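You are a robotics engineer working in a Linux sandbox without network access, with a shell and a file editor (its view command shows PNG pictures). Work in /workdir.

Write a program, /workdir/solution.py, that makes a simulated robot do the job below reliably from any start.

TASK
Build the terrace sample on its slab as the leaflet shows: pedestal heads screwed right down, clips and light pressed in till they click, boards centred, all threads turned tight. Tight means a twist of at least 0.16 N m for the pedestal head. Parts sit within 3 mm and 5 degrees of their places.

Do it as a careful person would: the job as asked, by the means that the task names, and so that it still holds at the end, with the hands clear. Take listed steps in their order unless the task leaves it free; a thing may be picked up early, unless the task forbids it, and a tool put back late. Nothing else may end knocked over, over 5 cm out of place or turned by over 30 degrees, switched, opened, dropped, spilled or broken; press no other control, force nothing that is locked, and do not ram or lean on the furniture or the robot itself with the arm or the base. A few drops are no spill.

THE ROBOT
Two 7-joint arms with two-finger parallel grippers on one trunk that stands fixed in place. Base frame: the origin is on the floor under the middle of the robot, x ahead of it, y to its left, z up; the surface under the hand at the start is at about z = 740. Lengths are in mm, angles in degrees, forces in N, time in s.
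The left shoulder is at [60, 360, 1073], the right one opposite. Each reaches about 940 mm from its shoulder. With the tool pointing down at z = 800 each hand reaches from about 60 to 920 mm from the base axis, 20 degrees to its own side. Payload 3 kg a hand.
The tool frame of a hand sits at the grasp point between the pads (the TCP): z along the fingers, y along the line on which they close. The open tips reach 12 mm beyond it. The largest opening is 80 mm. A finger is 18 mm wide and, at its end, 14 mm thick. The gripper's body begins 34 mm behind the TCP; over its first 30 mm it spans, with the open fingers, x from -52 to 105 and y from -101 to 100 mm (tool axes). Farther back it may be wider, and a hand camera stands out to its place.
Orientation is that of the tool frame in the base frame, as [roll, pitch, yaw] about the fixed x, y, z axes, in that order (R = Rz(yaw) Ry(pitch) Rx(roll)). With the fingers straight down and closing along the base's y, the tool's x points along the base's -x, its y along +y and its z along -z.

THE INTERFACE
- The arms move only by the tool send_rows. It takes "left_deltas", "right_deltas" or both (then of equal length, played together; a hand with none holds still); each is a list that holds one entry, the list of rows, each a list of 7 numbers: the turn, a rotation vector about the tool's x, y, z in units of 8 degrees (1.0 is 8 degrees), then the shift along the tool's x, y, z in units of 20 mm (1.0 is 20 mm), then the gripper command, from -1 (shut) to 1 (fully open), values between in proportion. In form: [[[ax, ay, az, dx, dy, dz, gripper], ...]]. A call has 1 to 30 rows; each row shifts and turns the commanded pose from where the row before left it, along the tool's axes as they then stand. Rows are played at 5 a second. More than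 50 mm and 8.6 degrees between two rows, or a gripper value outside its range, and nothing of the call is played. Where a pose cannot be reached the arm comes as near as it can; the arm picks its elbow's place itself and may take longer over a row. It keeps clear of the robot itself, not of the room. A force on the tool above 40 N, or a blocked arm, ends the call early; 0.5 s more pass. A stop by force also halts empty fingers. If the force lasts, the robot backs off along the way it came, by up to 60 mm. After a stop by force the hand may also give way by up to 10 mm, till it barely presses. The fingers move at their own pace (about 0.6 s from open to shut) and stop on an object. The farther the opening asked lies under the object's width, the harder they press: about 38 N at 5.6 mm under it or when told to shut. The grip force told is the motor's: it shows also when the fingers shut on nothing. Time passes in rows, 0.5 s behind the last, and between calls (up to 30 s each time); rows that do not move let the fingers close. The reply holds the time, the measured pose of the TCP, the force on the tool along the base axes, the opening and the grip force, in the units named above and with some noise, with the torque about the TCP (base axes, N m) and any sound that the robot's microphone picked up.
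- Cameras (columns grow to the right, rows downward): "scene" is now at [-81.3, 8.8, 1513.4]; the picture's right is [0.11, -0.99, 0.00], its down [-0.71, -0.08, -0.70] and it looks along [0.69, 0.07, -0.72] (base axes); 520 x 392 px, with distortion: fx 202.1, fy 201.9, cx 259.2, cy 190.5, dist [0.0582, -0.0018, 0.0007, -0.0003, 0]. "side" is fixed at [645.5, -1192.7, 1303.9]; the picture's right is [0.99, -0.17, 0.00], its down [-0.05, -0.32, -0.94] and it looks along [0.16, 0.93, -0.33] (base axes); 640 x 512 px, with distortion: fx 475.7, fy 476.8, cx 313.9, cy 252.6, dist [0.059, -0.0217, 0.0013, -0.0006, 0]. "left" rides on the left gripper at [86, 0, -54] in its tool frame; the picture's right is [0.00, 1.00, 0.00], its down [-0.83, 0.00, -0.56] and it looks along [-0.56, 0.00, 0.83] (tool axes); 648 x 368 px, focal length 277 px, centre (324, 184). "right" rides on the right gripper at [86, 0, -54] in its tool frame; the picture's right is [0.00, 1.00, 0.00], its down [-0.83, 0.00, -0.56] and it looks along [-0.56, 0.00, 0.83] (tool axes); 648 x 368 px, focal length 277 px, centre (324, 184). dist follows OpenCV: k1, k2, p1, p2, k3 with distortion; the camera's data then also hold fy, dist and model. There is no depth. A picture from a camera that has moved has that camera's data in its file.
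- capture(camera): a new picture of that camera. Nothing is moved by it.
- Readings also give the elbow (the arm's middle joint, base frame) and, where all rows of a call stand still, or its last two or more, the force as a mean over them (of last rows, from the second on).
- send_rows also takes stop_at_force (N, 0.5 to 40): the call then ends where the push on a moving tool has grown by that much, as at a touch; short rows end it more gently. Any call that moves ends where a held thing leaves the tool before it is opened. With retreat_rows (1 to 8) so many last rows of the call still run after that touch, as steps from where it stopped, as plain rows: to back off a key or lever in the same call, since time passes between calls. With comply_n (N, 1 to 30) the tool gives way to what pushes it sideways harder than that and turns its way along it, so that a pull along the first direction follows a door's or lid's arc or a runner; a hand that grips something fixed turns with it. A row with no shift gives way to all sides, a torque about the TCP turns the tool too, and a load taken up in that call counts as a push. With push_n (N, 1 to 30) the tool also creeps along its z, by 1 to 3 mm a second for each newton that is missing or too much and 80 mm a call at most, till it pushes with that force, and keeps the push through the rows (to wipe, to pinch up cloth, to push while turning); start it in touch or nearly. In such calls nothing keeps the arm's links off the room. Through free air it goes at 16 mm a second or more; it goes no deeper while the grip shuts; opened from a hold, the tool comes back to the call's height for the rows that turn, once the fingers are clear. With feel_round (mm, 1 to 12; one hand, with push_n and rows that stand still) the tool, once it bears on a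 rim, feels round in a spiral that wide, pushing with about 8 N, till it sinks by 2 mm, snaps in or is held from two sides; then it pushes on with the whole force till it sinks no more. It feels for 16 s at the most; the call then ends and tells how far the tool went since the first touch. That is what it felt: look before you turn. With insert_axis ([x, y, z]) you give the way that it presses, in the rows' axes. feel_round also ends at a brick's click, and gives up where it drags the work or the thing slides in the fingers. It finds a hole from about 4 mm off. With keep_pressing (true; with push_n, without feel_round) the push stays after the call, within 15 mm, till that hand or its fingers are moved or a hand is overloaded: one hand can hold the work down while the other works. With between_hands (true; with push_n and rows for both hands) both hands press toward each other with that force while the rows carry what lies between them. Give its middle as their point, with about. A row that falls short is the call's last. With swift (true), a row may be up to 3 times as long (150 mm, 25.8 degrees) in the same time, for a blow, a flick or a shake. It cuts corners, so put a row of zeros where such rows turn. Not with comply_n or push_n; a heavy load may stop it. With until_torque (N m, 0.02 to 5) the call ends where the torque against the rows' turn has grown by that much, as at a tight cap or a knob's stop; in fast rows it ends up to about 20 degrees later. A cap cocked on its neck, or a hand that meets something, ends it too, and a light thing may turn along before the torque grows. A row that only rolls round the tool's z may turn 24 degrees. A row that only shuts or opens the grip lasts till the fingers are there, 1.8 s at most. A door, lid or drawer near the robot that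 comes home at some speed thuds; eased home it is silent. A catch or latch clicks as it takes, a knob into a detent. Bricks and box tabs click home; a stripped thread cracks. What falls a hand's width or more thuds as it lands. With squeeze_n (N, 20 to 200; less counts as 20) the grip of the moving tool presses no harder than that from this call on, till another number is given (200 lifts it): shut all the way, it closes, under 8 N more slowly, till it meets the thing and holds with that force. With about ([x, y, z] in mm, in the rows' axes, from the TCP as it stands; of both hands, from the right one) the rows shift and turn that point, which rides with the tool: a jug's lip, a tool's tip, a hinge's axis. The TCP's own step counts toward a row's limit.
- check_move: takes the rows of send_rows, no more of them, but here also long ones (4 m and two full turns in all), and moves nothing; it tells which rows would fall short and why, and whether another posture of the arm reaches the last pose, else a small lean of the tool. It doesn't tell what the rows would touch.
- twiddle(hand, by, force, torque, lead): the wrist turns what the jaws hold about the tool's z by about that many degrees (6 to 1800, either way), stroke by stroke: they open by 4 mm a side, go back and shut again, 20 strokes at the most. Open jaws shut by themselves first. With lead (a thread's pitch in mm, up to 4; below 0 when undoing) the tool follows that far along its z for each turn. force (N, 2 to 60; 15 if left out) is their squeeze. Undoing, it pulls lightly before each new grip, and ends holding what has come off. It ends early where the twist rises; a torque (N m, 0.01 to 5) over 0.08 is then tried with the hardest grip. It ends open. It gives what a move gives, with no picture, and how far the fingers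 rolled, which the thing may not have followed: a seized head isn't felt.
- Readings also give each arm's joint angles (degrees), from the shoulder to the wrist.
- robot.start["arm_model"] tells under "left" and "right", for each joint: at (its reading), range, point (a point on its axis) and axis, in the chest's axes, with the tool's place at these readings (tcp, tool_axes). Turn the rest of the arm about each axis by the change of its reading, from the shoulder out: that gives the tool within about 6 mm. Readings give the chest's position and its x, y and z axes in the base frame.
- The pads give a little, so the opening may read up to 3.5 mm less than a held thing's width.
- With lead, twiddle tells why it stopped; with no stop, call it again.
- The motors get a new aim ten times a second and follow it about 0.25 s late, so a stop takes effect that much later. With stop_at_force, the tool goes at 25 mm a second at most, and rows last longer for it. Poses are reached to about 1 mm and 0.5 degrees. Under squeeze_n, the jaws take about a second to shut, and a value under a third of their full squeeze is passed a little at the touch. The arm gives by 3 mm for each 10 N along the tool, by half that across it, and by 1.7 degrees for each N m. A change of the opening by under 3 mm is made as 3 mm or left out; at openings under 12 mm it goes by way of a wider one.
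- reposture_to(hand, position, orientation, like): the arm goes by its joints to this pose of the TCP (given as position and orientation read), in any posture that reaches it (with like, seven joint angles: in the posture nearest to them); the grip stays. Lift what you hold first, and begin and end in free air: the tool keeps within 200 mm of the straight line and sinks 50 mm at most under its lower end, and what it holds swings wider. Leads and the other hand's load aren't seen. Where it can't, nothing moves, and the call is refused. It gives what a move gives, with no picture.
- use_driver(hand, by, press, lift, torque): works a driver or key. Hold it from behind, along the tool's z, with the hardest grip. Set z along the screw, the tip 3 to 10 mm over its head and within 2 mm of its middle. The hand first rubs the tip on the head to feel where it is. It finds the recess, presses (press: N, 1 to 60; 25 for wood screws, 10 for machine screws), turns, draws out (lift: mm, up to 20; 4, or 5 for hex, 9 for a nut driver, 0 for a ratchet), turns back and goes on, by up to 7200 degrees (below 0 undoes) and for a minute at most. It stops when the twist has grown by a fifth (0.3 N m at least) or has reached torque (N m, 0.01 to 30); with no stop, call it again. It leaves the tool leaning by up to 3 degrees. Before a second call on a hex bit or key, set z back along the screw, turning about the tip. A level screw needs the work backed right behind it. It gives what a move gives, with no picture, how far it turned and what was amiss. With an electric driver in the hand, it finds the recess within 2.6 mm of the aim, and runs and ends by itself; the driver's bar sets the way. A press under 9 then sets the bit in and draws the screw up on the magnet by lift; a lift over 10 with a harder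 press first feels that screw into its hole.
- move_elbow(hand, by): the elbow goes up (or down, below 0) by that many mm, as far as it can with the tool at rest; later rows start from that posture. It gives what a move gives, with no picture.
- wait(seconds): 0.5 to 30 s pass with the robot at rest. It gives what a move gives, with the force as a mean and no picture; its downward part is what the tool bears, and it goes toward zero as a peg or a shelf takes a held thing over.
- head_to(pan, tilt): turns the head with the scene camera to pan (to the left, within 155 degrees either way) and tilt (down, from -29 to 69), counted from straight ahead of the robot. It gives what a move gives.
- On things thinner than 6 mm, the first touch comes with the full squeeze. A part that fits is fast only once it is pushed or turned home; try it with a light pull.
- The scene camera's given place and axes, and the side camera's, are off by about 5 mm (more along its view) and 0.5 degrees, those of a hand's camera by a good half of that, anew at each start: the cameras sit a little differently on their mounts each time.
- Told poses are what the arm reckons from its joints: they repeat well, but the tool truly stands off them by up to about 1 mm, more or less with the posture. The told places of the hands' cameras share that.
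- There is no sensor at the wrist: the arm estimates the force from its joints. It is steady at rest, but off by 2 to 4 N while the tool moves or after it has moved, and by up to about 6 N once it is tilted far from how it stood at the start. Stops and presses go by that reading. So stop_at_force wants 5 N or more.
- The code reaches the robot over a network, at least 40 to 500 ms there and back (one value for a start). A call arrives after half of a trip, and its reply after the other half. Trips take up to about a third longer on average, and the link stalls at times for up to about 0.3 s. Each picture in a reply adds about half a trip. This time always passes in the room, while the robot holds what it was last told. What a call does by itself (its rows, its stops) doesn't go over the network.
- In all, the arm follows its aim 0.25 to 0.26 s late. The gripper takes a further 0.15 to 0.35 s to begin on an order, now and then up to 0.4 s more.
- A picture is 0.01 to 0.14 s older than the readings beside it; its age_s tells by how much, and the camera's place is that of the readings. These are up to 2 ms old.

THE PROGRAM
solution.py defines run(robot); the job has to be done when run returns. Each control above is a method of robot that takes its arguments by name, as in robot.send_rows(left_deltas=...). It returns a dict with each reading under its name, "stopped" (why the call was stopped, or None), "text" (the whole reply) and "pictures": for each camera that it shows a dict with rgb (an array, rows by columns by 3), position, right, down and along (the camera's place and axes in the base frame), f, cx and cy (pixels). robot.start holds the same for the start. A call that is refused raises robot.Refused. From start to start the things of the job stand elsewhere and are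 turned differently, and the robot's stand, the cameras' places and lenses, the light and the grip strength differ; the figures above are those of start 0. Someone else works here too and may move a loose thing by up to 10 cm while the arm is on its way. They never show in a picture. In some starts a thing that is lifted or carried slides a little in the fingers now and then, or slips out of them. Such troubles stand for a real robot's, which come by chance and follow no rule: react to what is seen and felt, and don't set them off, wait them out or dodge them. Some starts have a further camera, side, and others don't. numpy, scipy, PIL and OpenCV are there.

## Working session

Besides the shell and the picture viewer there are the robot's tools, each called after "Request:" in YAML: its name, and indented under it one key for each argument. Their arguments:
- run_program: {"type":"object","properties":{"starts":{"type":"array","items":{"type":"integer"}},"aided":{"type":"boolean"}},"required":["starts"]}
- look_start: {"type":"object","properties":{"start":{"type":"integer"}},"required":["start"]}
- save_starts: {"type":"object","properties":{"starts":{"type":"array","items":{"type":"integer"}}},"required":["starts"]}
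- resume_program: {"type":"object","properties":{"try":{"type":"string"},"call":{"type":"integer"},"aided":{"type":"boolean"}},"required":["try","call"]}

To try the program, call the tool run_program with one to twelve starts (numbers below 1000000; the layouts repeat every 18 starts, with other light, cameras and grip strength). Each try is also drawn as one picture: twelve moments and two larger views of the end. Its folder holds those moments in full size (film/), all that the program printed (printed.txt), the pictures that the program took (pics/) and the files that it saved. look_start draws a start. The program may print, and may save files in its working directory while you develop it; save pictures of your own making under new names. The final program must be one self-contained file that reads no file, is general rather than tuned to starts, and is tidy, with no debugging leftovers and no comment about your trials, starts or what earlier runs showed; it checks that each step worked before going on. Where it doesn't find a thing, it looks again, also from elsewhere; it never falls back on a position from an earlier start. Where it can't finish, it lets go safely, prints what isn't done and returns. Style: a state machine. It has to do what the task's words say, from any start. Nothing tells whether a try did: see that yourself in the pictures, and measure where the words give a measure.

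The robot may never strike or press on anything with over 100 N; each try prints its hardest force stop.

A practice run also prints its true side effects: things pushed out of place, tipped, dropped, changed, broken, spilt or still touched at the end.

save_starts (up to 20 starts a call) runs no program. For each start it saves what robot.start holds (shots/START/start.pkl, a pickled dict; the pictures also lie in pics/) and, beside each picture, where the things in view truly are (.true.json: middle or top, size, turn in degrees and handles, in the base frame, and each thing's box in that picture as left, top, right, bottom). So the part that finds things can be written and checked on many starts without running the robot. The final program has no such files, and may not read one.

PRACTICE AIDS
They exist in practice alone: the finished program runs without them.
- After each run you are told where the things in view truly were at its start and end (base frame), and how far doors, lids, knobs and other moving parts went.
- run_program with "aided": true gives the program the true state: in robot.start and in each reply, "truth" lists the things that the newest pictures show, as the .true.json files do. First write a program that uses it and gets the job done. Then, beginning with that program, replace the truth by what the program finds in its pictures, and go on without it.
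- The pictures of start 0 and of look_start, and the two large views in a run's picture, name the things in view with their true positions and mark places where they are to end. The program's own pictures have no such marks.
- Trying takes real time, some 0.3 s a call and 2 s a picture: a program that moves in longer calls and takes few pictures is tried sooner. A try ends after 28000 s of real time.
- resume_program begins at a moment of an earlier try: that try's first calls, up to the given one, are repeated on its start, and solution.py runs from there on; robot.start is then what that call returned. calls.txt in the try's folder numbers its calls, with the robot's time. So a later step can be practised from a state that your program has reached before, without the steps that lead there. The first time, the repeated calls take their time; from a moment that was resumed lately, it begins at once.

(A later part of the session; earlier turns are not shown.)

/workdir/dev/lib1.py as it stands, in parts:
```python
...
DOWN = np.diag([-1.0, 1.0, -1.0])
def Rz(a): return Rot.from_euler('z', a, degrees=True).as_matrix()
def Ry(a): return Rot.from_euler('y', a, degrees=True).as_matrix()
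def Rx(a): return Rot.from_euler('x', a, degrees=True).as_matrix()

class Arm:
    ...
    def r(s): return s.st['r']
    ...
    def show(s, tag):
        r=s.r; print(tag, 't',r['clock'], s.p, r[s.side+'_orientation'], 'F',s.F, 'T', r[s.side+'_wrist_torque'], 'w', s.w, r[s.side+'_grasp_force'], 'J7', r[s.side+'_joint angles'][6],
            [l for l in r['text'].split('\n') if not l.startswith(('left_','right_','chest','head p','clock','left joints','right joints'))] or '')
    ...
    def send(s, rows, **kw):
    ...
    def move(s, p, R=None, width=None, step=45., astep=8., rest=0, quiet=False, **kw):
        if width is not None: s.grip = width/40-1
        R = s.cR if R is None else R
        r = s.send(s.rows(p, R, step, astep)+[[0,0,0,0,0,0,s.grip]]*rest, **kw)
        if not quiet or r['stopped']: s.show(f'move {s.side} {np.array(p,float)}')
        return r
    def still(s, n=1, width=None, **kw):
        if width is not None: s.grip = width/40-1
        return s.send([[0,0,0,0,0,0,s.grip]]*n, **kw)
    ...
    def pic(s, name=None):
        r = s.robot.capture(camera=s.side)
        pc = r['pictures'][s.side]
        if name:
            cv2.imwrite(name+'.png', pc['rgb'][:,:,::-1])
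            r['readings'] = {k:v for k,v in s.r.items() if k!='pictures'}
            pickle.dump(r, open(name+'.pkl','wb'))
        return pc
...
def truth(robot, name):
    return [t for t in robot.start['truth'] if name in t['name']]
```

View /workdir/tmp/v1.png

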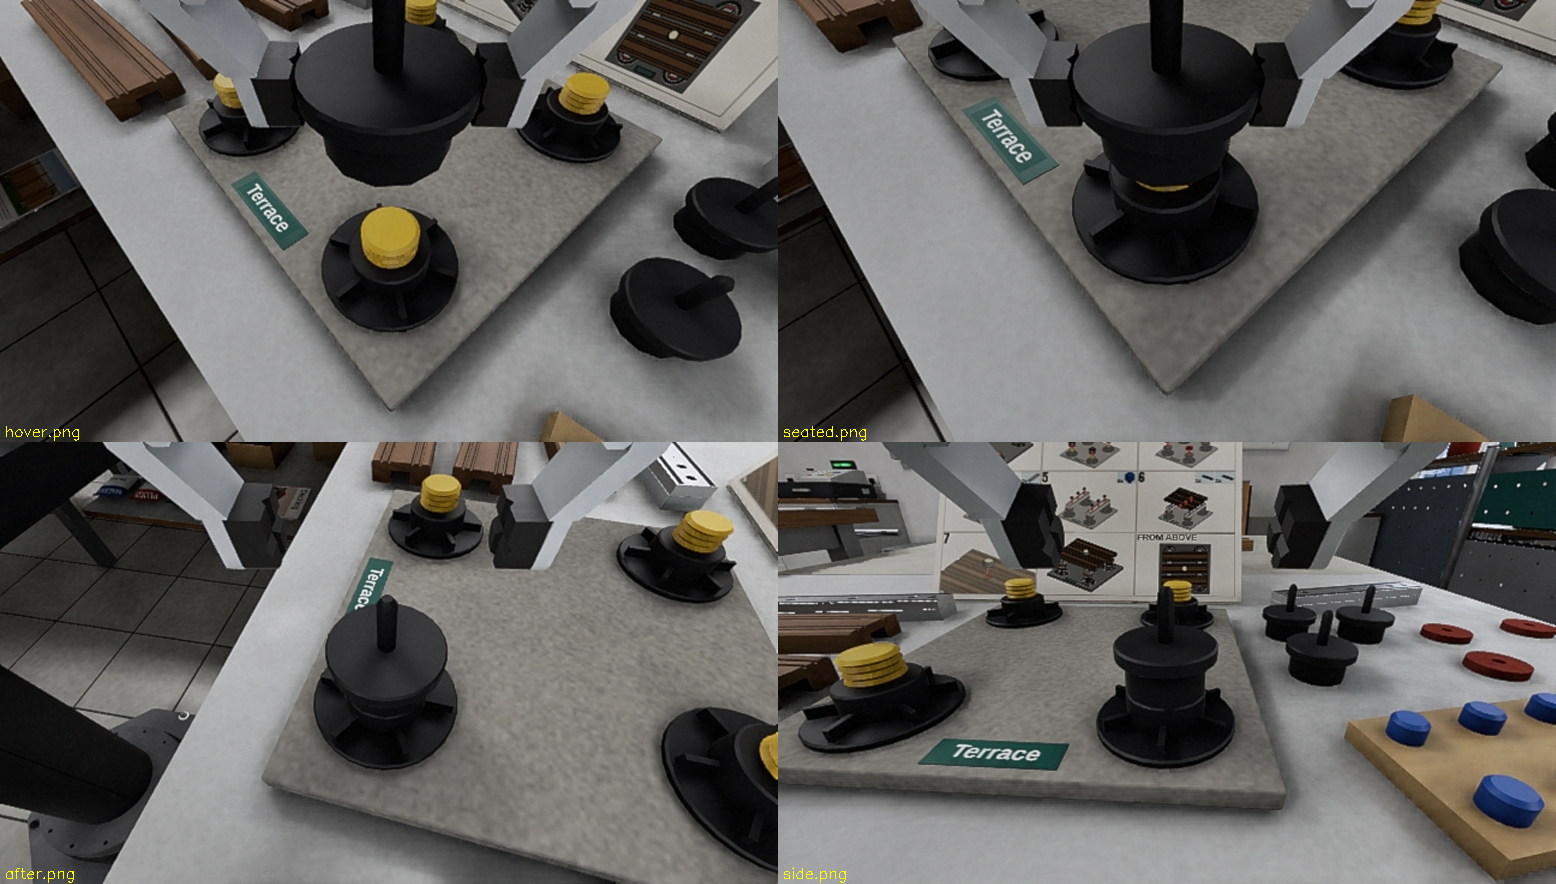

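```bash
cd /workdir && cat runs/006_start0/calls.txt | head -14 | tr '\n' ';'; cat > dev/e6.py <<'E'
def run(robot):
    st = {'r': robot.start}
    L, R = Arm(robot,'left',st), Arm(robot,'right',st)
    R.grip=-1
    def roll(deg, lead=0, step=22.5, **kw):
        n=int(np.ceil(abs(deg)/step))
        try: R.send([[0,0,deg/n/8,0,0,lead*deg/360/n/20,R.grip]]*n, **kw)
        except robot.Refused as e:
            print('refused', e); R.send([[0,0,deg/n/8,0,0,lead*deg/360/n/20,R.grip]]*n, swift=True, **kw)
        R.show(f'roll {deg}')
    roll(90,4,until_torque=0.25)
    for k in range(3):
        R.still(1,width=64); R.show('open'); roll(-270); R.still(1,width=0); R.show('shut'); roll(270,4,until_torque=0.25)
    R.still(1,width=64); roll(-270); R.still(1,width=0)
    roll(150,4,until_torque=0.25)
    for k in range(26):
        roll(4,4)
        if 'crack' in R.r['text']: break
    R.still(1,width=64); R.move(R.p+[0,0,60])
E
cat dev/lib1.py dev/e6.py > solution.py
```

```text
1 2.8 s send_rows;2 5.0 s send_rows;3 7.0 s send_rows;4 8.7 s send_rows;5 9.7 s send_rows;6 11.5 s send_rows;7 13.8 s send_rows;8 13.8 s capture;9 15.5 s send_rows;10 17.6 s send_rows;11 18.7 s wait;12 18.8 s capture;13 37.2 s twiddle;14 55.6 s twiddle;
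```

Request:
resume_program:
  try: "006_start0"
  call: 11

```text
start 0: the program ran to its end; ended at 88 s after 45 calls; force stops 0; side effects: none; picture: runs/007_start0/film.png
truly, at the start (base frame, mm): pedestal slab middle [715.0, 60.0, 766.0], turned -94.0 degrees; joist pad middle [710.0, -286.0, 744.0], turned -82.0 degrees; joist pad middle [723.0, -404.0, 744.0], turned -89.0 degrees; joist pad middle [784.0, -301.0, 744.0], turned -86.0 degrees; joist pad middle [799.0, -400.0, 744.0], turned -116.0 degrees; aluminium joist middle [851.0, 347.0, 752.0], turned 4.0 degrees; aluminium joist middle [894.0, -253.0, 752.0], turned 15.0 degrees; reeded teak board middle [589.0, 362.0, 750.0], turned -90.0 degrees; drilled teak board middle [772.0, 385.0, 750.0], turned -88.0 degrees; reeded teak board middle [682.0, 361.0, 750.0], turned -96.0 degrees; pedestal head middle [705.0, -135.0, 766.0], turned -83.0 degrees; pedestal head middle [703.0, -211.0, 766.0], turned -85.0 degrees; pedestal head middle [791.0, -139.0, 766.0], turned -85.0 degrees; pedestal head middle [785.0, -213.0, 766.0], turned -90.0 degrees; board clip middle [563.0, -150.0, 754.0], turned -80.0 degrees; board clip middle [571.0, -197.0, 754.0], turned -80.0 degrees
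truly, at the end (base frame, mm): pedestal slab middle [716.0, 59.0, 766.0], turned -96.0 degrees; joist pad middle [710.0, -286.0, 744.0], turned -82.0 degrees; joist pad middle [723.0, -404.0, 744.0], turned -89.0 degrees; joist pad middle [784.0, -301.0, 744.0], turned -86.0 degrees; joist pad middle [799.0, -400.0, 744.0], turned -116.0 degrees; aluminium joist middle [851.0, 347.0, 752.0], turned 4.0 degrees; aluminium joist middle [894.0, -253.0, 752.0], turned 15.0 degrees; reeded teak board middle [589.0, 362.0, 750.0], turned -90.0 degrees; drilled teak board middle [772.0, 385.0, 750.0], turned -88.0 degrees; reeded teak board middle [682.0, 361.0, 750.0], turned -96.0 degrees; pedestal head middle [705.0, -135.0, 766.0], turned -83.0 degrees; pedestal head middle [620.0, -12.0, 803.0], turned -87.0 degrees; pedestal head middle [791.0, -139.0, 766.0], turned -85.0 degrees; pedestal head middle [785.0, -213.0, 766.0], turned -90.0 degrees; board clip middle [563.0, -150.0, 754.0], turned -80.0 degrees; board clip middle [571.0, -197.0, 754.0], turned -80.0 degrees
37.6 J7 -15.6 
roll 4 t 67.4 [621.1 -13.1 801.5] [179.7, 0.0, -129.2] F [0.4 0.6 0.8] T [0.14, -0.02, 0.37] w 49.6 37.8 J7 -12.1 
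roll 4 t 69.0 [621.1 -13.1 801.4] [179.8, 0.0, -133.1] F [ 0.1 -1.5  0.5] T [0.39, -0.08, 0.28] w 49.6 37.5 J7 -8.6 
roll 4 t 70.6 [620.4 -12.6 801.4] [179.7, -0.2, -134.5] F [-0.2  1.4 -0.2] T [0.36, 0.04, 1.7] w 49.6 37.8 J7 -7.3 
roll 4 t 71.4 [619.1 -12.1 801.4] [179.8, 0.0, -138.2] F [-6.6  2.8 -1.7] T [0.32, -0.25, 1.86] w 50.0 38.3 J7 -4.0 
roll 4 t 72.3 [618.  -12.8 801.5] [179.9, -0.1, -142.6] F [-7.1 -0.1 -1.6] T [0.16, -0.02, 1.82] w 50.4 38.2 J7 0.0 
roll 4 t 73.1 [617.6 -12.5 801.4] [179.9, -0.4, -146.8] F [-10.3   2.9  -1.5] T [0.23, -0.16, 1.34] w 50.8 38.0 J7 3.8 
roll 4 t 73.9 [617.3 -12.2 801.2] [180.0, -0.5, -151.2] F [-8.7  0.9  1.7] T [0.3, 0.0, 1.37] w 50.4 37.7 J7 7.6 
roll 4 t 74.8 [618.3 -11.4 801.2] [-180.0, -0.4, -155.6] F [-8.3  1.5 -0.5] T [0.12, -0.08, 1.14] w 50.0 37.9 J7 11.5 
roll 4 t 75.8 [618.8 -11.3 801.1] [180.0, -0.1, -160.1] F [-6.6  2.2 -2.3] T [0.22, -0.36, 0.81] w 49.6 36.7 J7 15.5 
roll 4 t 76.6 [618.9 -11.4 801. ] [-180.0, -0.2, -162.8] F [-5.   1.6 -2.7] T [0.33, -0.13, 1.49] w 49.2 36.5 J7 17.8 
roll 4 t 77.4 [619.1 -11.3 801. ] [-180.0, -0.1, -166.0] F [-3.7  5.3 -1.3] T [0.0, 0.04, 2.06] w 49.6 37.9 J7 20.6 
roll 4 t 78.2 [618.8 -11.1 801. ] [-180.0, -0.2, -170.4] F [-6.1  2.7 -1.6] T [0.13, -0.15, 1.64] w 50.4 37.9 J7 24.5 
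roll 4 t 79.0 [618.4 -11.3 801.4] [180.0, -0.1, -174.6] F [-6.3  6.1 -2. ] T [0.02, 0.02, 1.59] w 50.8 38.4 J7 28.2 
roll 4 t 79.8 [618.6 -11.2 801.4] [-180.0, 0.1, -178.9] F [-5.7  4.4 -3. ] T [0.32, -0.17, 1.49] w 50.8 38.3 J7 32.1 
roll 4 t 80.6 [618.8 -11.1 801.4] [-180.0, -0.2, 176.9] F [-4.   6.5 -3.3] T [0.15, -0.23, 1.22] w 50.4 37.8 J7 35.6 
roll 4 t 81.5 [618.9 -11.7 801.4] [180.0, -0.1, 172.0] F [-5.9  5.4 -3.1] T [0.17, -0.19, 0.87] w 50.0 37.7 J7 39.9 
roll 4 t 82.3 [619.6 -11.7 801.2] [-180.0, -0.3, 168.6] F [-3.1  3.3 -2.4] T [0.16, 0.01, 1.34] w 49.2 36.4 J7 42.8 
roll 4 t 83.1 [619.4 -11.6 801.2] [180.0, -0.1, 165.7] F [-2.9  5.7 -4.3] T [-0.12, -0.13, 1.79] w 49.6 37.2 J7 45.4 
roll 4 t 83.9 [619.7 -11.4 801.2] [180.0, -0.1, 161.6] F [-3.7  3.9 -4.5] T [0.07, -0.17, 1.74] w 50.0 37.7 J7 49.0 
roll 4 t 84.7 [620.1 -11.5 801.2] [180.0, -0.2, 157.4] F [-1.   3.8 -3.8] T [0.08, -0.08, 1.68] w 50.4 38.6 J7 52.6 
move right [620.3 -13.5 862.1] t 87.7 [619.8 -13.8 864.7] [180.0, -0.2, 154.3] F [ 0.8 -0.6  0.1] T [0.26, 0.0, 0.11] w 63.6 0.0 J7 55.5
```

```bash
cd /workdir; cd $(ls -d runs/* | tail -1); head -32 printed.txt | cut -c1-400
```

```text
roll 90 t 21.1 [620.6 -13.3 810.8] [-180.0, 0.1, 138.8] F [-0.3 -2.5  0.2] T [0.23, -0.15, 0.16] w 49.6 37.8 J7 69.0 ['stopped in row 4 (right hand): the torque grew by the amount asked; the commanded pose is now the measured one']
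open t 22.3 [620.6 -13.2 810.8] [-180.0, 0.0, 138.8] F [-0.5 -1.2  0.4] T [0.21, -0.17, 0.16] w 63.6 0.1 J7 69.0 
roll -270 t 25.3 [620.4 -12.9 811. ] [179.7, 0.0, 49.0] F [-1.3  0.  -0.2] T [0.02, -0.12, 0.09] w 63.6 0.0 J7 -171.8 
shut t 27.1 [620.9 -13.3 810.7] [179.7, 0.0, 48.7] F [-1.3 -0.1 -0.3] T [-0.07, -0.01, 0.12] w 49.6 37.8 J7 -171.7 
roll 270 t 30.8 [620.8 -13.4 807.7] [179.7, 0.1, 138.7] F [-0.6 -0.6 -0.3] T [0.27, -0.15, 0.14] w 49.6 38.1 J7 69.0 
open t 32.8 [620.5 -13.5 808.3] [179.7, 0.1, 138.7] F [-0.5 -1.  -0.9] T [0.17, -0.13, 0.18] w 63.6 0.0 J7 69.0 
roll -270 t 35.8 [620.5 -13.7 808.2] [179.8, -0.1, 48.8] F [-0.5 -1.3  0.8] T [0.24, 0.0, 0.1] w 63.6 0.0 J7 -171.6 
shut t 37.5 [620.7 -13.4 807.7] [179.9, 0.0, 48.5] F [-0.7 -1.7  0.9] T [0.21, -0.08, 0.01] w 49.6 37.3 J7 -171.4 
roll 270 t 42.9 [620.8 -13.4 804.7] [179.9, 0.0, 138.6] F [0.2 0.6 0.4] T [0.05, -0.03, 0.08] w 49.6 37.9 J7 69.1 
open t 44.9 [620.8 -13.5 805.9] [179.9, 0.0, 138.6] F [-1.6 -0.2  0.5] T [-0.01, -0.25, 0.04] w 63.6 0.1 J7 69.1 
roll -270 t 48.0 [620.7 -13.7 806. ] [179.8, 0.0, 48.9] F [ 0.6  1.  -0.2] T [0.01, -0.06, 0.19] w 63.6 0.2 J7 -171.5 
shut t 50.0 [620.7 -13.4 806.3] [179.8, 0.0, 48.7] F [ 0.9  0.7 -0.8] T [0.04, -0.04, 0.2] w 49.6 38.1 J7 -171.4 
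roll 270 t 53.0 [620.6 -13.5 803.2] [179.9, 0.1, 138.5] F [-1.9  0.8 -1. ] T [0.08, -0.23, -0.01] w 49.6 37.9 J7 69.1 
roll -270 t 57.2 [620.2 -13.3 803.5] [179.6, 0.0, 49.0] F [-2.  -0.5  1.5] T [0.13, -0.18, 0.0] w 63.6 0.1 J7 -171.3 
roll 150 t 61.7 [620.9 -13.1 801.8] [179.8, 0.1, -101.5] F [-0.2 -0.8  0.6] T [0.18, 0.17, 0.2] w 49.6 38.1 J7 -36.4 
roll 4 t 62.5 [620.9 -13.  801.7] [179.8, -0.1, -105.4] F [-1.2 -1.5  0.6] T [0.39, -0.22, 0.09] w 49.6 38.1 J7 -33.0 
roll 4 t 63.4 [621.  -13.1 801.7] [179.8, 0.1, -109.4] F [-0.4  1.4  0.5] T [0.01, -0.09, 0.13] w 49.6 37.8 J7 -29.5 
roll 4 t 64.2 [621.  -13.1 801.7] [179.8, 0.1, -113.0] F [ 0.  -1.1 -0.7] T [0.16, -0.18, 0.29] w 49.6 37.4 J7 -26.3 
roll 4 t 65.0 [621.  -13.1 801.6] [179.7, 0.1, -117.2] F [-0.1  0.4  1.3] T [0.05, -0.22, 0.39] w 49.6 38.1 J7 -22.6 
roll 4 t 65.8 [621.  -13.1 801.6] [179.8, 0.0, -121.2] F [-3.   0.8  1.1] T [-0.1, -0.35, 0.31] w 49.6 38.1 J7 -19.1 
roll 4 t 66.6 [621.1 -13.1 801.5] [179.7, 0.0, -125.1] F [-0.3 -0.5 -0.3] T [0.29, -0.11, 0.34] w 49.6 37.6 J7 -15.6 
roll 4 t 67.4 [621.1 -13.1 801.5] [179.7, 0.0, -129.2] F [0.4 0.6 0.8] T [0.14, -0.02, 0.37] w 49.6 37.8 J7 -12.1 
roll 4 t 69.0 [621.1 -13.1 801.4] [179.8, 0.0, -133.1] F [ 0.1 -1.5  0.5] T [0.39, -0.08, 0.28] w 49.6 37.5 J7 -8.6 
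roll 4 t 70.6 [620.4 -12.6 801.4] [179.7, -0.2, -134.5] F [-0.2  1.4 -0.2] T [0.36, 0.04, 1.7] w 49.6 37.8 J7 -7.3 
roll 4 t 71.4 [619.1 -12.1 801.4] [179.8, 0.0, -138.2] F [-6.6  2.8 -1.7] T [0.32, -0.25, 1.86] w 50.0 38.3 J7 -4.0 
roll 4 t 72.3 [618.  -12.8 801.5] [179.9, -0.1, -142.6] F [-7.1 -0.1 -1.6] T [0.16, -0.02, 1.82] w 50.4 38.2 J7 0.0 
roll 4 t 73.1 [617.6 -12.5 801.4] [179.9, -0.4, -146.8] F [-10.3   2.9  -1.5] T [0.23, -0.16, 1.34] w 50.8 38.0 J7 3.8 
roll 4 t 73.9 [617.3 -12.2 801.2] [180.0, -0.5, -151.2] F [-8.7  0.9  1.7] T [0.3, 0.0, 1.37] w 50.4 37.7 J7 7.6 
roll 4 t 74.8 [618.3 -11.4 801.2] [-180.0, -0.4, -155.6] F [-8.3  1.5 -0.5] T [0.12, -0.08, 1.14] w 50.0 37.9 J7 11.5 
roll 4 t 75.8 [618.8 -11.3 801.1] [180.0, -0.1, -160.1] F [-6.6  2.2 -2.3] T [0.22, -0.36, 0.81] w 49.6 36.7 J7 15.5 
roll 4 t 76.6 [618.9 -11.4 801. ] [-180.0, -0.2, -162.8] F [-5.   1.6 -2.7] T [0.33, -0.13, 1.49] w 49.2 36.5 J7 17.8 
roll 4 t 77.4 [619.1 -11.3 801. ] [-180.0, -0.1, -166.0] F [-3.7  5.3 -1.3] T [0.0, 0.04, 2.06] w 49.6 37.9 J7 20.6 
```

```bash
cd /workdir && cat > dev/e7.py <<'E'
import sys, io
def run(robot):
    out=sys.stdout; sys.stdout=open('log.txt','w')
    try: run2(robot)
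    finally: sys.stdout.close(); sys.stdout=out
def near(robot,name,p):
    return min(truth(robot,name),key=lambda t:np.hypot(t['centre'][0]-p[0],t['centre'][1]-p[1]))
def run2(robot):
    st = {'r': robot.start}
    L, R = Arm(robot,'left',st), Arm(robot,'right',st)
    slab=truth(robot,'slab')[0]; sx=slab['centre'][0]
    def pick(A,p,G,w,up=70):
        p=np.array(p,float)
        A.move(p+[0,0,80],G,width=w,rest=1,quiet=True); A.move(p,G,step=20,rest=1,quiet=True); A.still(1,width=0); A.show('shut'); A.move(p+[0,0,up],step=20,rest=1)
    if sx==715:
        L.move([560,400,1000],DOWN,quiet=True)
        pick(R,[710,-286.5,753.5],DOWN,56); R.pic('pad'); R.move([710,-286.5,756],step=20,quiet=True); R.still(1,width=56); R.move([710,-286.5,850],quiet=True)
        pick(R,[614.5,-293.5,765.5],DOWN,46); R.pic('light')
        R.move([680,-20,850],quiet=True); R.move([700,40,850],rest=2,quiet=True); R.pic('light2'); R.move([614.5,-293.5,850],quiet=True)
        R.move([614.5,-293.5,778],step=20,rest=2,quiet=True); R.move([614.5,-293.5,760],step=2,stop_at_force=6);R.still(1,width=46); R.move([614.5,-293.5,900],quiet=True); R.move([560,-400,1000],quiet=True)
        pick(L,[563,-149.5,766],Rz(-40)@DOWN,32); L.pic('clip')
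        L.move([600,0,880],quiet=True); L.move([851.2,347.3,830],DOWN,rest=3); L.pic('clip_hover')
        L.move([851.2,347.3,790],step=15,rest=2)
        L.move([851.2,347.3,770],step=1.5,stop_at_force=6)
        for k in range(9):
            L.send([[0,0,0,0,0,1.5/20,-1]]+[[0]*6+[-1]]*0); L.show('press')
        L.pic('clip_in'); L.move(L.p+[0,0,0]); L.still(1,width=32); L.move([840,347,850],rest=2); L.pic('clip_done')
        pick(L,[682,361,762],Rz(-96)@DOWN,70); L.pic('board'); L.move([682,361,764],step=20); L.still(1,width=70); L.move([682,361,850])
    if sx==740:
        L.move([560,400,1000],DOWN,quiet=True)
        j=near(robot,'joist',(931,-218)); c=np.array(j['centre']); n=Rz(j['yaw'])[:,0]
        G=Rz(j['yaw'])@Ry(-31)@DOWN
        p=c-n*6; p[2]=800
        R.move([760,-250,950],G,width=60); R.move(p+[-40,0,50],G); R.move(p,G,step=20,rest=2); R.pic('drag0')
        R.move(p-[0,0,35],step=2,stop_at_force=6); R.move(R.cp-[0,0,3])
        for k in range(2):
            R.move(R.cp-n*15,step=4)
        R.pic('drag1'); R.move(R.cp+[-20,0,50],rest=2); R.pic('drag2'); print(near(robot,'joist',(931,-218)), [t for t in robot.capture(camera='right')['truth'] if 'aluminium' in t['name']])
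        R.move([600,-300,1000],DOWN,quiet=True)
        j=near(robot,'joist',(857,349)); c=np.array(j['centre']); c[2]=764
        pick(L,c,Rz(j['yaw']-90)@Rx(-8)@DOWN,52); L.pic('joist'); print([t for t in robot.capture(camera='left')['truth'] if 'aluminium' in t['name']])
        L.move(c+[0,0,2],step=15); L.still(1,width=52); L.move(c+[0,0,70],rest=2); L.pic('joist2')
    if sx==754:
        L.move([560,400,1000],DOWN,quiet=True)
        T=lambda x,y:np.array([753.4,62.2,0])+Rz(-1.6)@np.array([x,y,0])
        p=T(-88,-80)+[0,0,781]
        R.move(p+[0,0,70],DOWN,width=60,rest=1); R.move(p,step=20,rest=1); R.still(1,width=0); R.show('shut')
        for k in range(4):
            R.move(R.cp+[-15,0,0],step=5)
        R.pic('pull'); print([t for t in robot.capture(camera='right')['truth'] if 'slab' in t['name']])
        R.move(R.p); R.still(1,width=60); R.move(R.cp+[0,0,90]); 
        t=[t for t in robot.capture(camera='right')['truth'] if 'slab' in t['name']][0]; c=np.array(t['centre']); c[2]=0; Y=Rz(t['yaw']+90)
        G=Y@Ry(-12)@DOWN; p=c+Y@np.array([-152,0,757.])
        R.move(p+[-30,0,110],G,width=80); R.move(p,step=20,rest=1); R.pic('push0')
        for k in range(4): R.move(R.cp+Y[:,0]*16,step=5)
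        R.pic('push1'); R.move(R.cp+[-20,0,10]); R.move(R.cp+[0,0,100])
E
cat dev/lib1.py dev/e7.py > solution.py
```

```text
(no output)
```

Request:
run_program:
  starts: [0,4,6]
  aided: true

```text
start 0: the program ran to its end; ended at 75 s after 55 calls; force stops 1, the hardest at 63 N; side effects: none; picture: runs/008_start0/film.png
truly, at the start (base frame, mm): pedestal slab middle [715.0, 60.0, 766.0], turned -94.0 degrees; joist pad middle [710.0, -286.0, 744.0], turned -82.0 degrees; joist pad middle [723.0, -404.0, 744.0], turned -89.0 degrees; joist pad middle [784.0, -301.0, 744.0], turned -86.0 degrees; joist pad middle [799.0, -400.0, 744.0], turned -116.0 degrees; aluminium joist middle [851.0, 347.0, 752.0], turned 4.0 degrees; aluminium joist middle [894.0, -253.0, 752.0], turned 15.0 degrees; reeded teak board middle [589.0, 362.0, 750.0], turned -90.0 degrees; drilled teak board middle [772.0, 385.0, 750.0], turned -88.0 degrees; reeded teak board middle [682.0, 361.0, 750.0], turned -96.0 degrees; pedestal head middle [705.0, -135.0, 766.0], turned -83.0 degrees; pedestal head middle [703.0, -211.0, 766.0], turned -85.0 degrees; pedestal head middle [791.0, -139.0, 766.0], turned -85.0 degrees; pedestal head middle [785.0, -213.0, 766.0], turned -90.0 degrees; board clip middle [563.0, -150.0, 754.0], turned -80.0 degrees; board clip middle [571.0, -197.0, 754.0], turned -80.0 degrees
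truly, at the end (base frame, mm): pedestal slab middle [715.0, 60.0, 766.0], turned -94.0 degrees; joist pad middle [711.0, -286.0, 744.0], turned -82.0 degrees; joist pad middle [723.0, -404.0, 744.0], turned -89.0 degrees; joist pad middle [784.0, -301.0, 744.0], turned -86.0 degrees; joist pad middle [799.0, -400.0, 744.0], turned -116.0 degrees; aluminium joist middle [853.0, 347.0, 752.0], turned 4.0 degrees; aluminium joist middle [894.0, -253.0, 752.0], turned 15.0 degrees; reeded teak board middle [589.0, 362.0, 750.0], turned -90.0 degrees; drilled teak board middle [772.0, 385.0, 750.0], turned -88.0 degrees; reeded teak board middle [682.0, 361.0, 750.0], turned -96.0 degrees; pedestal head middle [705.0, -135.0, 766.0], turned -83.0 degrees; pedestal head middle [704.0, -210.0, 766.0], turned -85.0 degrees; pedestal head middle [791.0, -139.0, 766.0], turned -85.0 degrees; pedestal head middle [785.0, -213.0, 766.0], turned -90.0 degrees; board clip middle [853.0, 347.0, 766.0], turned -60.0 degrees; board clip middle [571.0, -197.0, 754.0], turned -80.0 degrees

start 4: the program ran to its end; ended at 38 s after 24 calls; force stops 0; side effects: none; picture: runs/008_start4/film.png
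truly, at the start (base frame, mm): pedestal slab middle [740.0, 82.0, 766.0], turned -87.0 degrees; joist pad middle [721.0, -293.0, 744.0], turned -93.0 degrees; joist pad middle [590.0, -385.0, 744.0], turned -94.0 degrees; joist pad middle [780.0, -290.0, 744.0], turned -90.0 degrees; joist pad middle [668.0, -393.0, 744.0], turned -84.0 degrees; aluminium joist middle [857.0, 349.0, 752.0], turned -8.0 degrees; aluminium joist middle [931.0, -218.0, 752.0], turned 16.0 degrees; reeded teak board middle [584.0, 406.0, 750.0], turned -92.0 degrees; drilled teak board middle [770.0, 370.0, 750.0], turned -90.0 degrees; reeded teak board middle [686.0, 388.0, 750.0], turned -89.0 degrees; pedestal head middle [702.0, -142.0, 766.0], turned -85.0 degrees; pedestal head middle [704.0, -221.0, 766.0], turned -98.0 degrees; pedestal head middle [787.0, -137.0, 766.0], turned -86.0 degrees; pedestal head middle [789.0, -223.0, 766.0], turned -94.0 degrees; board clip middle [571.0, -155.0, 754.0], turned -87.0 degrees; board clip middle [574.0, -203.0, 754.0], turned -87.0 degrees
truly, at the end (base frame, mm): pedestal slab middle [740.0, 82.0, 766.0], turned -87.0 degrees; joist pad middle [721.0, -293.0, 744.0], turned -93.0 degrees; joist pad middle [590.0, -385.0, 744.0], turned -94.0 degrees; joist pad middle [780.0, -290.0, 744.0], turned -90.0 degrees; joist pad middle [668.0, -393.0, 744.0], turned -84.0 degrees; aluminium joist middle [857.0, 349.0, 752.0], turned -8.0 degrees; aluminium joist middle [922.0, -220.0, 752.0], turned 18.0 degrees; reeded teak board middle [584.0, 406.0, 750.0], turned -92.0 degrees; drilled teak board middle [770.0, 370.0, 750.0], turned -90.0 degrees; reeded teak board middle [686.0, 388.0, 750.0], turned -89.0 degrees; pedestal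 head middle [702.0, -142.0, 766.0], turned -85.0 degrees; pedestal head middle [704.0, -221.0, 766.0], turned -98.0 degrees; pedestal head middle [787.0, -137.0, 766.0], turned -86.0 degrees; pedestal head middle [789.0, -223.0, 766.0], turned -94.0 degrees; board clip middle [571.0, -155.0, 754.0], turned -87.0 degrees; board clip middle [574.0, -203.0, 754.0], turned -87.0 degrees

start 6: the program ran to its end; ended at 30 s after 24 calls; force stops 0; side effects: none; picture: runs/008_start6/film.png
truly, at the start (base frame, mm): pedestal slab middle [754.0, 62.0, 766.0], turned -92.0 degrees; joist pad middle [711.0, -299.0, 744.0], turned -80.0 degrees; joist pad middle [590.0, -365.0, 744.0], turned -87.0 degrees; joist pad middle [802.0, -291.0, 744.0], turned -95.0 degrees; joist pad middle [798.0, -388.0, 744.0], turned -120.0 degrees; aluminium joist middle [851.0, 410.0, 752.0], turned -1.0 degrees; aluminium joist middle [891.0, -260.0, 752.0], turned -18.0 degrees; reeded teak board middle [572.0, 361.0, 750.0], turned -91.0 degrees; drilled teak board middle [761.0, 358.0, 750.0], turned -93.0 degrees; reeded teak board middle [663.0, 391.0, 750.0], turned -96.0 degrees; pedestal head middle [696.0, -130.0, 766.0], turned -101.0 degrees; pedestal head middle [689.0, -224.0, 766.0], turned -86.0 degrees; pedestal head middle [795.0, -122.0, 766.0], turned -86.0 degrees; pedestal head middle [793.0, -215.0, 766.0], turned -94.0 degrees; board clip middle [568.0, -135.0, 754.0], turned -95.0 degrees; board clip middle [564.0, -183.0, 754.0], turned -95.0 degrees
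truly, at the end (base frame, mm): pedestal slab middle [765.0, 49.0, 766.0], turned -96.0 degrees; joist pad middle [711.0, -299.0, 744.0], turned -80.0 degrees; joist pad middle [590.0, -365.0, 744.0], turned -87.0 degrees; joist pad middle [802.0, -291.0, 744.0], turned -95.0 degrees; joist pad middle [798.0, -388.0, 744.0], turned -120.0 degrees; aluminium joist middle [851.0, 410.0, 752.0], turned -1.0 degrees; aluminium joist middle [891.0, -260.0, 752.0], turned -18.0 degrees; reeded teak board middle [572.0, 361.0, 750.0], turned -91.0 degrees; drilled teak board middle [761.0, 358.0, 750.0], turned -93.0 degrees; reeded teak board middle [663.0, 391.0, 750.0], turned -96.0 degrees; pedestal head middle [696.0, -130.0, 766.0], turned -101.0 degrees; pedestal head middle [689.0, -224.0, 766.0], turned -86.0 degrees; pedestal head middle [795.0, -122.0, 766.0], turned -86.0 degrees; pedestal head middle [793.0, -215.0, 766.0], turned -94.0 degrees; board clip middle [568.0, -135.0, 754.0], turned -95.0 degrees; board clip middle [564.0, -183.0, 754.0], turned -95.0 degrees
```

```bash
cd /workdir; for d in runs/008*; do echo == $d; cat $d/log.txt | sed 's/the commanded pose.*//; s/, .size.: [^]]*\]//g; s/, .foot_top_z[^}]*//g' | cut -c1-330; done
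```

```text
== runs/008_start0
move right [ 710.  -286.5  753.5] t 5.6 [ 710.  -285.8  758.3] [179.9, 0.0, -180.0] F [ 0.8 -1.5  1.2] T [0.2, 0.02, 0.08] w 56.0 0.1 J7 7.9 ['stops so far: 1, the hardest at 63 N', 'stopped in row 6 (right hand): the force on the tool passed its limit at 63 N (the readings are from after the stop); 
shut t 7.4 [ 709.8 -285.7  758.2] [179.8, 0.0, 180.0] F [ 0.6 -1.5  0.9] T [0.22, 0.0, 0.08] w 38.4 38.1 J7 7.9 ['stops so far: 1, the hardest at 63 N']
move right [ 710.  -286.5  823.5] t 9.0 [ 710.3 -286.2  823.6] [179.8, -0.1, 180.0] F [ 0.5 -0.3  1.4] T [0.2, -0.04, 0.13] w 38.4 38.1 J7 7.6 ['stops so far: 1, the hardest at 63 N']
shut t 17.7 [ 614.6 -293.   765.3] [-179.7, -0.1, -179.9] F [-2.  -0.9 -0.1] T [0.06, -0.24, 0.18] w 30.4 38.2 J7 9.0 ['stops so far: 1, the hardest at 63 N']
move right [ 614.5 -293.5  835.5] t 19.3 [ 614.8 -293.3  836.1] [-179.7, -0.1, -179.9] F [ 0.8 -0.1 -0.6] T [-0.02, 0.07, 0.05] w 30.4 37.1 J7 8.4 ['stops so far: 1, the hardest at 63 N']
move right [ 614.5 -293.5  760. ] t 29.6 [ 615.1 -292.6  766.6] [-179.7, -0.1, -179.9] F [-1.2  0.5  3.3] T [0.08, 0.07, 0.06] w 30.4 38.0 J7 8.7 ['stops so far: 1, the hardest at 63 N', "stopped in row 9 (right hand): the force on the tool changed by as much as was asked; 
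shut t 40.0 [ 562.3 -149.5  766.7] [-180.0, 0.0, 140.0] F [0.8 0.2 1.5] T [-0.14, 0.22, -0.09] w 16.8 37.9 J7 13.4 ['stops so far: 1, the hardest at 63 N']
move left [ 563.  -149.5  836. ] t 41.6 [ 563.  -149.2  836.5] [-180.0, 0.0, 140.0] F [ 0.4 -0.8  1.3] T [-0.02, 0.08, -0.08] w 16.4 38.1 J7 12.7 ['stops so far: 1, the hardest at 63 N']
move left [851.2 347.3 830. ] t 46.4 [851.9 347.7 830.7] [179.9, -0.1, 179.8] F [ 0.5 -0.7  0.3] T [0.0, 0.14, -0.12] w 16.4 37.7 J7 1.3 ['stops so far: 1, the hardest at 63 N']
move left [851.2 347.3 790. ] t 48.2 [851.4 346.7 790.9] [180.0, -0.1, 179.8] F [0.7 0.7 1.3] T [-0.18, 0.19, 0.05] w 16.4 37.9 J7 1.3 ['stops so far: 1, the hardest at 63 N']
move left [851.2 347.3 770. ] t 51.1 [852.  346.7 780.3] [180.0, -0.1, 179.8] F [ 0.6 -0.2  1.9] T [-0.09, 0.21, -0.15] w 16.4 37.8 J7 1.3 ['stops so far: 1, the hardest at 63 N', "stopped in row 12 (left hand): the force on the tool changed by as much as was asked; 
press t 51.9 [851.2 346.8 780.1] [180.0, 0.0, 179.8] F [0.3 0.5 4.4] T [-0.02, 0.24, -0.17] w 16.4 38.2 J7 1.3 ['stops so far: 1, the hardest at 63 N']
press t 52.8 [851.7 346.7 780. ] [180.0, 0.0, 179.8] F [0.3 0.9 5.9] T [-0.07, 0.28, -0.15] w 16.4 38.1 J7 1.3 ['stops so far: 1, the hardest at 63 N']
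press t 53.6 [852.4 347.  779.9] [179.9, 0.1, 179.8] F [0.  0.6 8.9] T [-0.07, 0.25, -0.13] w 16.4 38.2 J7 1.3 ['stops so far: 1, the hardest at 63 N']
press t 54.4 [852.4 346.9 779.8] [179.9, 0.1, 179.8] F [-1.   0.7 10.3] T [-0.06, 0.27, -0.13] w 16.4 38.0 J7 1.3 ['stops so far: 1, the hardest at 63 N']
press t 55.2 [852.4 346.9 779.8] [179.9, 0.1, 179.8] F [-2.7  0.6 12.3] T [-0.08, 0.31, -0.13] w 16.4 38.0 J7 1.3 ['stops so far: 1, the hardest at 63 N']
press t 56.0 [852.1 346.9 778.9] [179.9, 0.2, 179.8] F [-4.2  0.7 15.2] T [-0.01, 0.37, -0.1] w 16.4 37.9 J7 1.3 ['heard: snap', 'stops so far: 1, the hardest at 63 N']
press t 56.8 [852.2 346.9 778.9] [179.9, 0.2, 179.8] F [-4.5  0.6 16.2] T [-0.02, 0.43, -0.07] w 16.4 38.5 J7 1.3 ['stops so far: 1, the hardest at 63 N']
press t 57.6 [853.4 346.8 778.8] [179.9, 0.3, 179.8] F [-5.4  0.5 19.1] T [-0.04, 0.35, -0.06] w 16.4 38.6 J7 1.3 ['stops so far: 1, the hardest at 63 N']
press t 58.4 [853.4 346.8 778.7] [180.0, 0.4, 179.8] F [-4.3 -1.3 20.1] T [-0.06, 0.36, -0.07] w 16.4 37.9 J7 1.2 ['stops so far: 1, the hardest at 63 N']
move left [853.4 346.8 778.7] t 59.4 [852.9 347.1 778.7] [-180.0, 0.0, 179.8] F [ 0.  -1.4  1.4] T [0.06, 0.28, -0.12] w 16.4 37.9 J7 1.3 ['stops so far: 1, the hardest at 63 N']
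move left [840. 347. 850.] t 62.0 [838.6 347.6 849.4] [-180.0, -0.1, 179.8] F [ 0.  -1.1  1.2] T [0.03, 0.07, -0.05] w 32.4 0.0 J7 1.4 ['stops so far: 1, the hardest at 63 N']
shut t 69.0 [680.8 361.1 760.6] [179.7, 0.0, 84.3] F [ 1.5 -0.8  3.4] T [0.41, 0.36, 0.1] w 57.6 37.7 J7 -82.4 ['stops so far: 1, the hardest at 63 N']
move left [682. 361. 832.] t 70.6 [680.8 360.9 830.7] [179.7, 0.0, 84.3] F [0.6 0.  0. ] T [0.09, 0.1, -0.08] w 57.6 38.2 J7 -84.5 ['stops so far: 1, the hardest at 63 N']
move left [682. 361. 764.] t 72.2 [681.  361.  763.5] [179.7, 0.0, 84.3] F [ 1.3 -0.4  0.7] T [0.06, 0.16, -0.16] w 57.6 38.5 J7 -82.4 ['stops so far: 1, the hardest at 63 N']
move left [682. 361. 850.] t 74.5 [681.  361.3 849.1] [179.8, 0.0, 84.2] F [ 0.6 -1.   0.4] T [-0.03, 0.08, -0.09] w 69.6 0.1 J7 -85.2 ['stops so far: 1, the hardest at 63 N']
== runs/008_start4
move right [ 760. -250.  950.] t 4.1 [ 759.8 -250.2  950.7] [-179.9, 30.7, -164.0] F [-0.1  2.2  1.2] T [-0.32, 0.36, 0.13] w 60.1 0.1 J7 -12.4 
move right [ 885.2 -219.7  850. ] t 5.8 [ 885.1 -219.2  850.4] [-179.9, 30.7, -163.9] F [-1.1  2.5  0.1] T [-0.52, 0.19, -0.03] w 60.1 0.1 J7 -9.8 
move right [ 925.2 -219.7  800. ] t 8.0 [ 924.9 -219.5  799.6] [-179.9, 30.9, -164.0] F [-0.3  1.9 -0.4] T [-0.21, -0.03, 0.04] w 60.1 0.1 J7 -10.2 
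move right [ 925.2 -219.7  765. ] t 12.2 [ 925.6 -219.   778.9] [-180.0, 30.9, -164.0] F [-0.5  0.6  0.5] T [-0.15, -0.04, 0.08] w 60.1 0.1 J7 -10.3 ["stopped in row 13 (right hand): the force on the tool changed by as much as was asked; 
move right [ 925.6 -219.   775.9] t 13.3 [ 926.2 -218.9  778.8] [-180.0, 31.1, -164.0] F [-1.6  0.3  3.5] T [-0.08, -0.01, 0.12] w 60.1 0.0 J7 -10.4 
move right [ 911.2 -223.1  775.9] t 15.1 [ 911.8 -223.5  778.9] [-180.0, 31.2, -164.1] F [0.9 3.8 3.2] T [-0.24, 0.0, -0.01] w 60.1 0.1 J7 -10.8 
move right [ 896.8 -227.3  775.9] t 16.9 [ 897.2 -227.8  775.9] [-179.9, 30.9, -164.0] F [-0.2  1.5 -0.4] T [-0.15, 0.16, -0.06] w 60.1 0.1 J7 -11.2 
move right [ 876.8 -227.3  825.9] t 19.3 [ 876.8 -227.6  826. ] [-179.9, 30.9, -164.0] F [ 0.1  0.8 -0.5] T [-0.26, 0.14, 0.18] w 60.1 0.0 J7 -10.7 
{'name': 'aluminium joist', 'centre': [931.0, -218.0, 752.0], 'yaw': 16.0, 'tilt': 0} [{'name': 'aluminium joist', 'centre': [857.0, 349.0, 752.0], 'yaw': -8.0, 'tilt': 0}, {'name': 'aluminium joist', 'centre': [922.0, -220.0, 752.0], 'yaw': 18.0, 'tilt': 0}]
shut t 30.1 [838.2 352.3 844. ] [-172.2, -0.5, 87.7] F [ 0.3 -1.1 -0.5] T [0.05, -0.06, -0.05] w 0.0 32.1 J7 -90.5 
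move left [857. 349. 834.] t 31.2 [838.8 352.6 842.4] [-172.2, -0.6, 87.8] F [ 0.1 -0.9 -0.5] T [0.05, -0.17, 0.0] w 0.0 32.5 J7 -90.4 ['left hand out of reach, approached as far as the arm can: row 1 (row 1: the arm is stretched; short by 10.0 mm and 0.0 degrees)']
[{'name': 'aluminium joist', 'centre': [857.0, 349.0, 752.0], 'yaw': -8.0, 'tilt': 0}, {'name': 'aluminium joist', 'centre': [922.0, -220.0, 752.0], 'yaw': 18.0, 'tilt': 0}]
move left [857. 349. 766.] t 33.7 [838.5 352.2 837.4] [-172.3, -0.5, 87.7] F [-0.4 -0.6  1. ] T [0.02, -0.23, 0.0] w 0.0 32.1 J7 -90.4 ['left hand out of reach, approached as far as the arm can: row 1 (row 1: the arm is stretched; short by 7.0 mm and 0.0 degrees)']
move left [857. 349. 834.] t 36.6 [838.5 352.3 837.1] [-172.3, -0.5, 87.7] F [-0.4 -0.5  1. ] T [0.0, -0.24, 0.01] w 51.5 0.0 J7 -90.4 ['left hand out of reach, approached as far as the arm can: row 1 (row 1: the arm is stretched; short by 19.0 mm and 0.0 degrees)']
== runs/008_start6
move right [663.2 -15.3 851. ] t 4.4 [662.9 -15.7 850.6] [180.0, 0.0, -180.0] F [1.7 2.5 2.4] T [-0.46, 0.17, -0.02] w 60.0 0.0 J7 34.6 
move right [663.2 -15.3 781. ] t 6.0 [663.9 -15.3 780.4] [180.0, 0.0, -180.0] F [-0.3  2.9  3.5] T [-0.38, 0.04, 0.04] w 60.0 0.1 J7 35.1 
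shut t 7.8 [663.9 -15.5 780.6] [180.0, 0.0, -180.0] F [-0.4  2.4  3.3] T [-0.09, 0.05, 0.15] w 41.8 29.3 J7 35.0 
move right [648.2 -15.3 781. ] t 9.0 [651.7 -16.1 779.7] [-180.0, 0.3, 179.5] F [10.2  2.7  2.2] T [-0.17, 0.09, -0.17] w 41.8 28.5 J7 36.3 
move right [633.2 -15.3 781. ] t 10.3 [636.7 -16.2 779.2] [180.0, 0.3, 179.7] F [12.5  4.7  2.1] T [-0.43, 0.28, -0.15] w 41.8 29.2 J7 37.0 
move right [618.2 -15.3 781. ] t 11.5 [620.4 -15.4 778.5] [180.0, 0.1, 179.8] F [9.2 1.7 2.1] T [0.09, 0.1, -0.07] w 41.7 28.6 J7 37.8 
move right [603.2 -15.3 781. ] t 12.8 [605.7 -15.8 778.3] [180.0, 0.1, 179.8] F [8.  1.6 2.1] T [-0.18, -0.04, -0.11] w 41.1 26.4 J7 38.6 
[{'name': 'pedestal slab', 'centre': [712.0, 54.0, 766.0], 'yaw': -96.0, 'tilt': 0}]
move right [605.7 -15.8 778.3] t 14.0 [605.7 -15.8 778.4] [180.0, 0.0, 179.8] F [0.9 0.7 2.1] T [-0.29, -0.09, -0.22] w 41.0 27.0 J7 38.5 
move right [605.7 -15.8 868.3] t 16.3 [606.1 -15.9 868.2] [179.9, 0.1, 179.8] F [0.2 0.8 0.9] T [-0.11, 0.15, -0.06] w 60.0 0.1 J7 37.2 
move right [530.8  69.9 867. ] t 18.5 [532.   68.8 866.6] [179.9, 12.0, 174.0] F [1.4 1.1 1.3] T [-0.07, 0.38, -0.14] w 80.0 0.0 J7 65.1 
move right [560.8  69.9 757. ] t 21.3 [561.8  69.7 757.1] [179.9, 12.0, 174.0] F [0.2 0.5 2. ] T [-0.11, 0.05, -0.15] w 80.0 0.1 J7 66.0 
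move right [576.7  68.2 757. ] t 23.0 [571.2  70.1 755.6] [179.9, 11.5, 173.8] F [-13.7   2.3   0.9] T [-0.09, 0.07, -0.37] w 80.0 0.1 J7 64.7 
move right [592.7  66.5 757. ] t 24.4 [587.7  69.2 756.1] [179.9, 11.5, 174.0] F [-12.7   3.4   3.3] T [-0.22, 0.16, -0.41] w 80.0 0.0 J7 62.8 
move right [608.6  64.9 757. ] t 25.9 [603.   67.1 756.1] [-180.0, 11.4, 174.1] F [-10.8   1.8   0.4] T [-0.16, 0.3, -0.24] w 80.0 0.0 J7 61.0 
move right [624.5  63.2 757. ] t 27.3 [619.2  65.7 756.3] [-180.0, 11.4, 174.2] F [-13.    1.8   2.9] T [0.0, 0.44, -0.1] w 80.0 0.1 J7 59.2 
move right [604.5  63.2 767. ] t 28.4 [604.5  62.  766.1] [179.9, 12.0, 174.0] F [-0.4  0.1  1.2] T [0.02, 0.21, -0.05] w 80.0 0.0 J7 61.1 
move right [604.5  63.2 867. ] t 29.6 [604.1  62.8 867.7] [179.8, 12.0, 174.0] F [-0.5  1.8  1.1] T [-0.21, 0.07, -0.12] w 80.0 0.1 J7 57.9 
```

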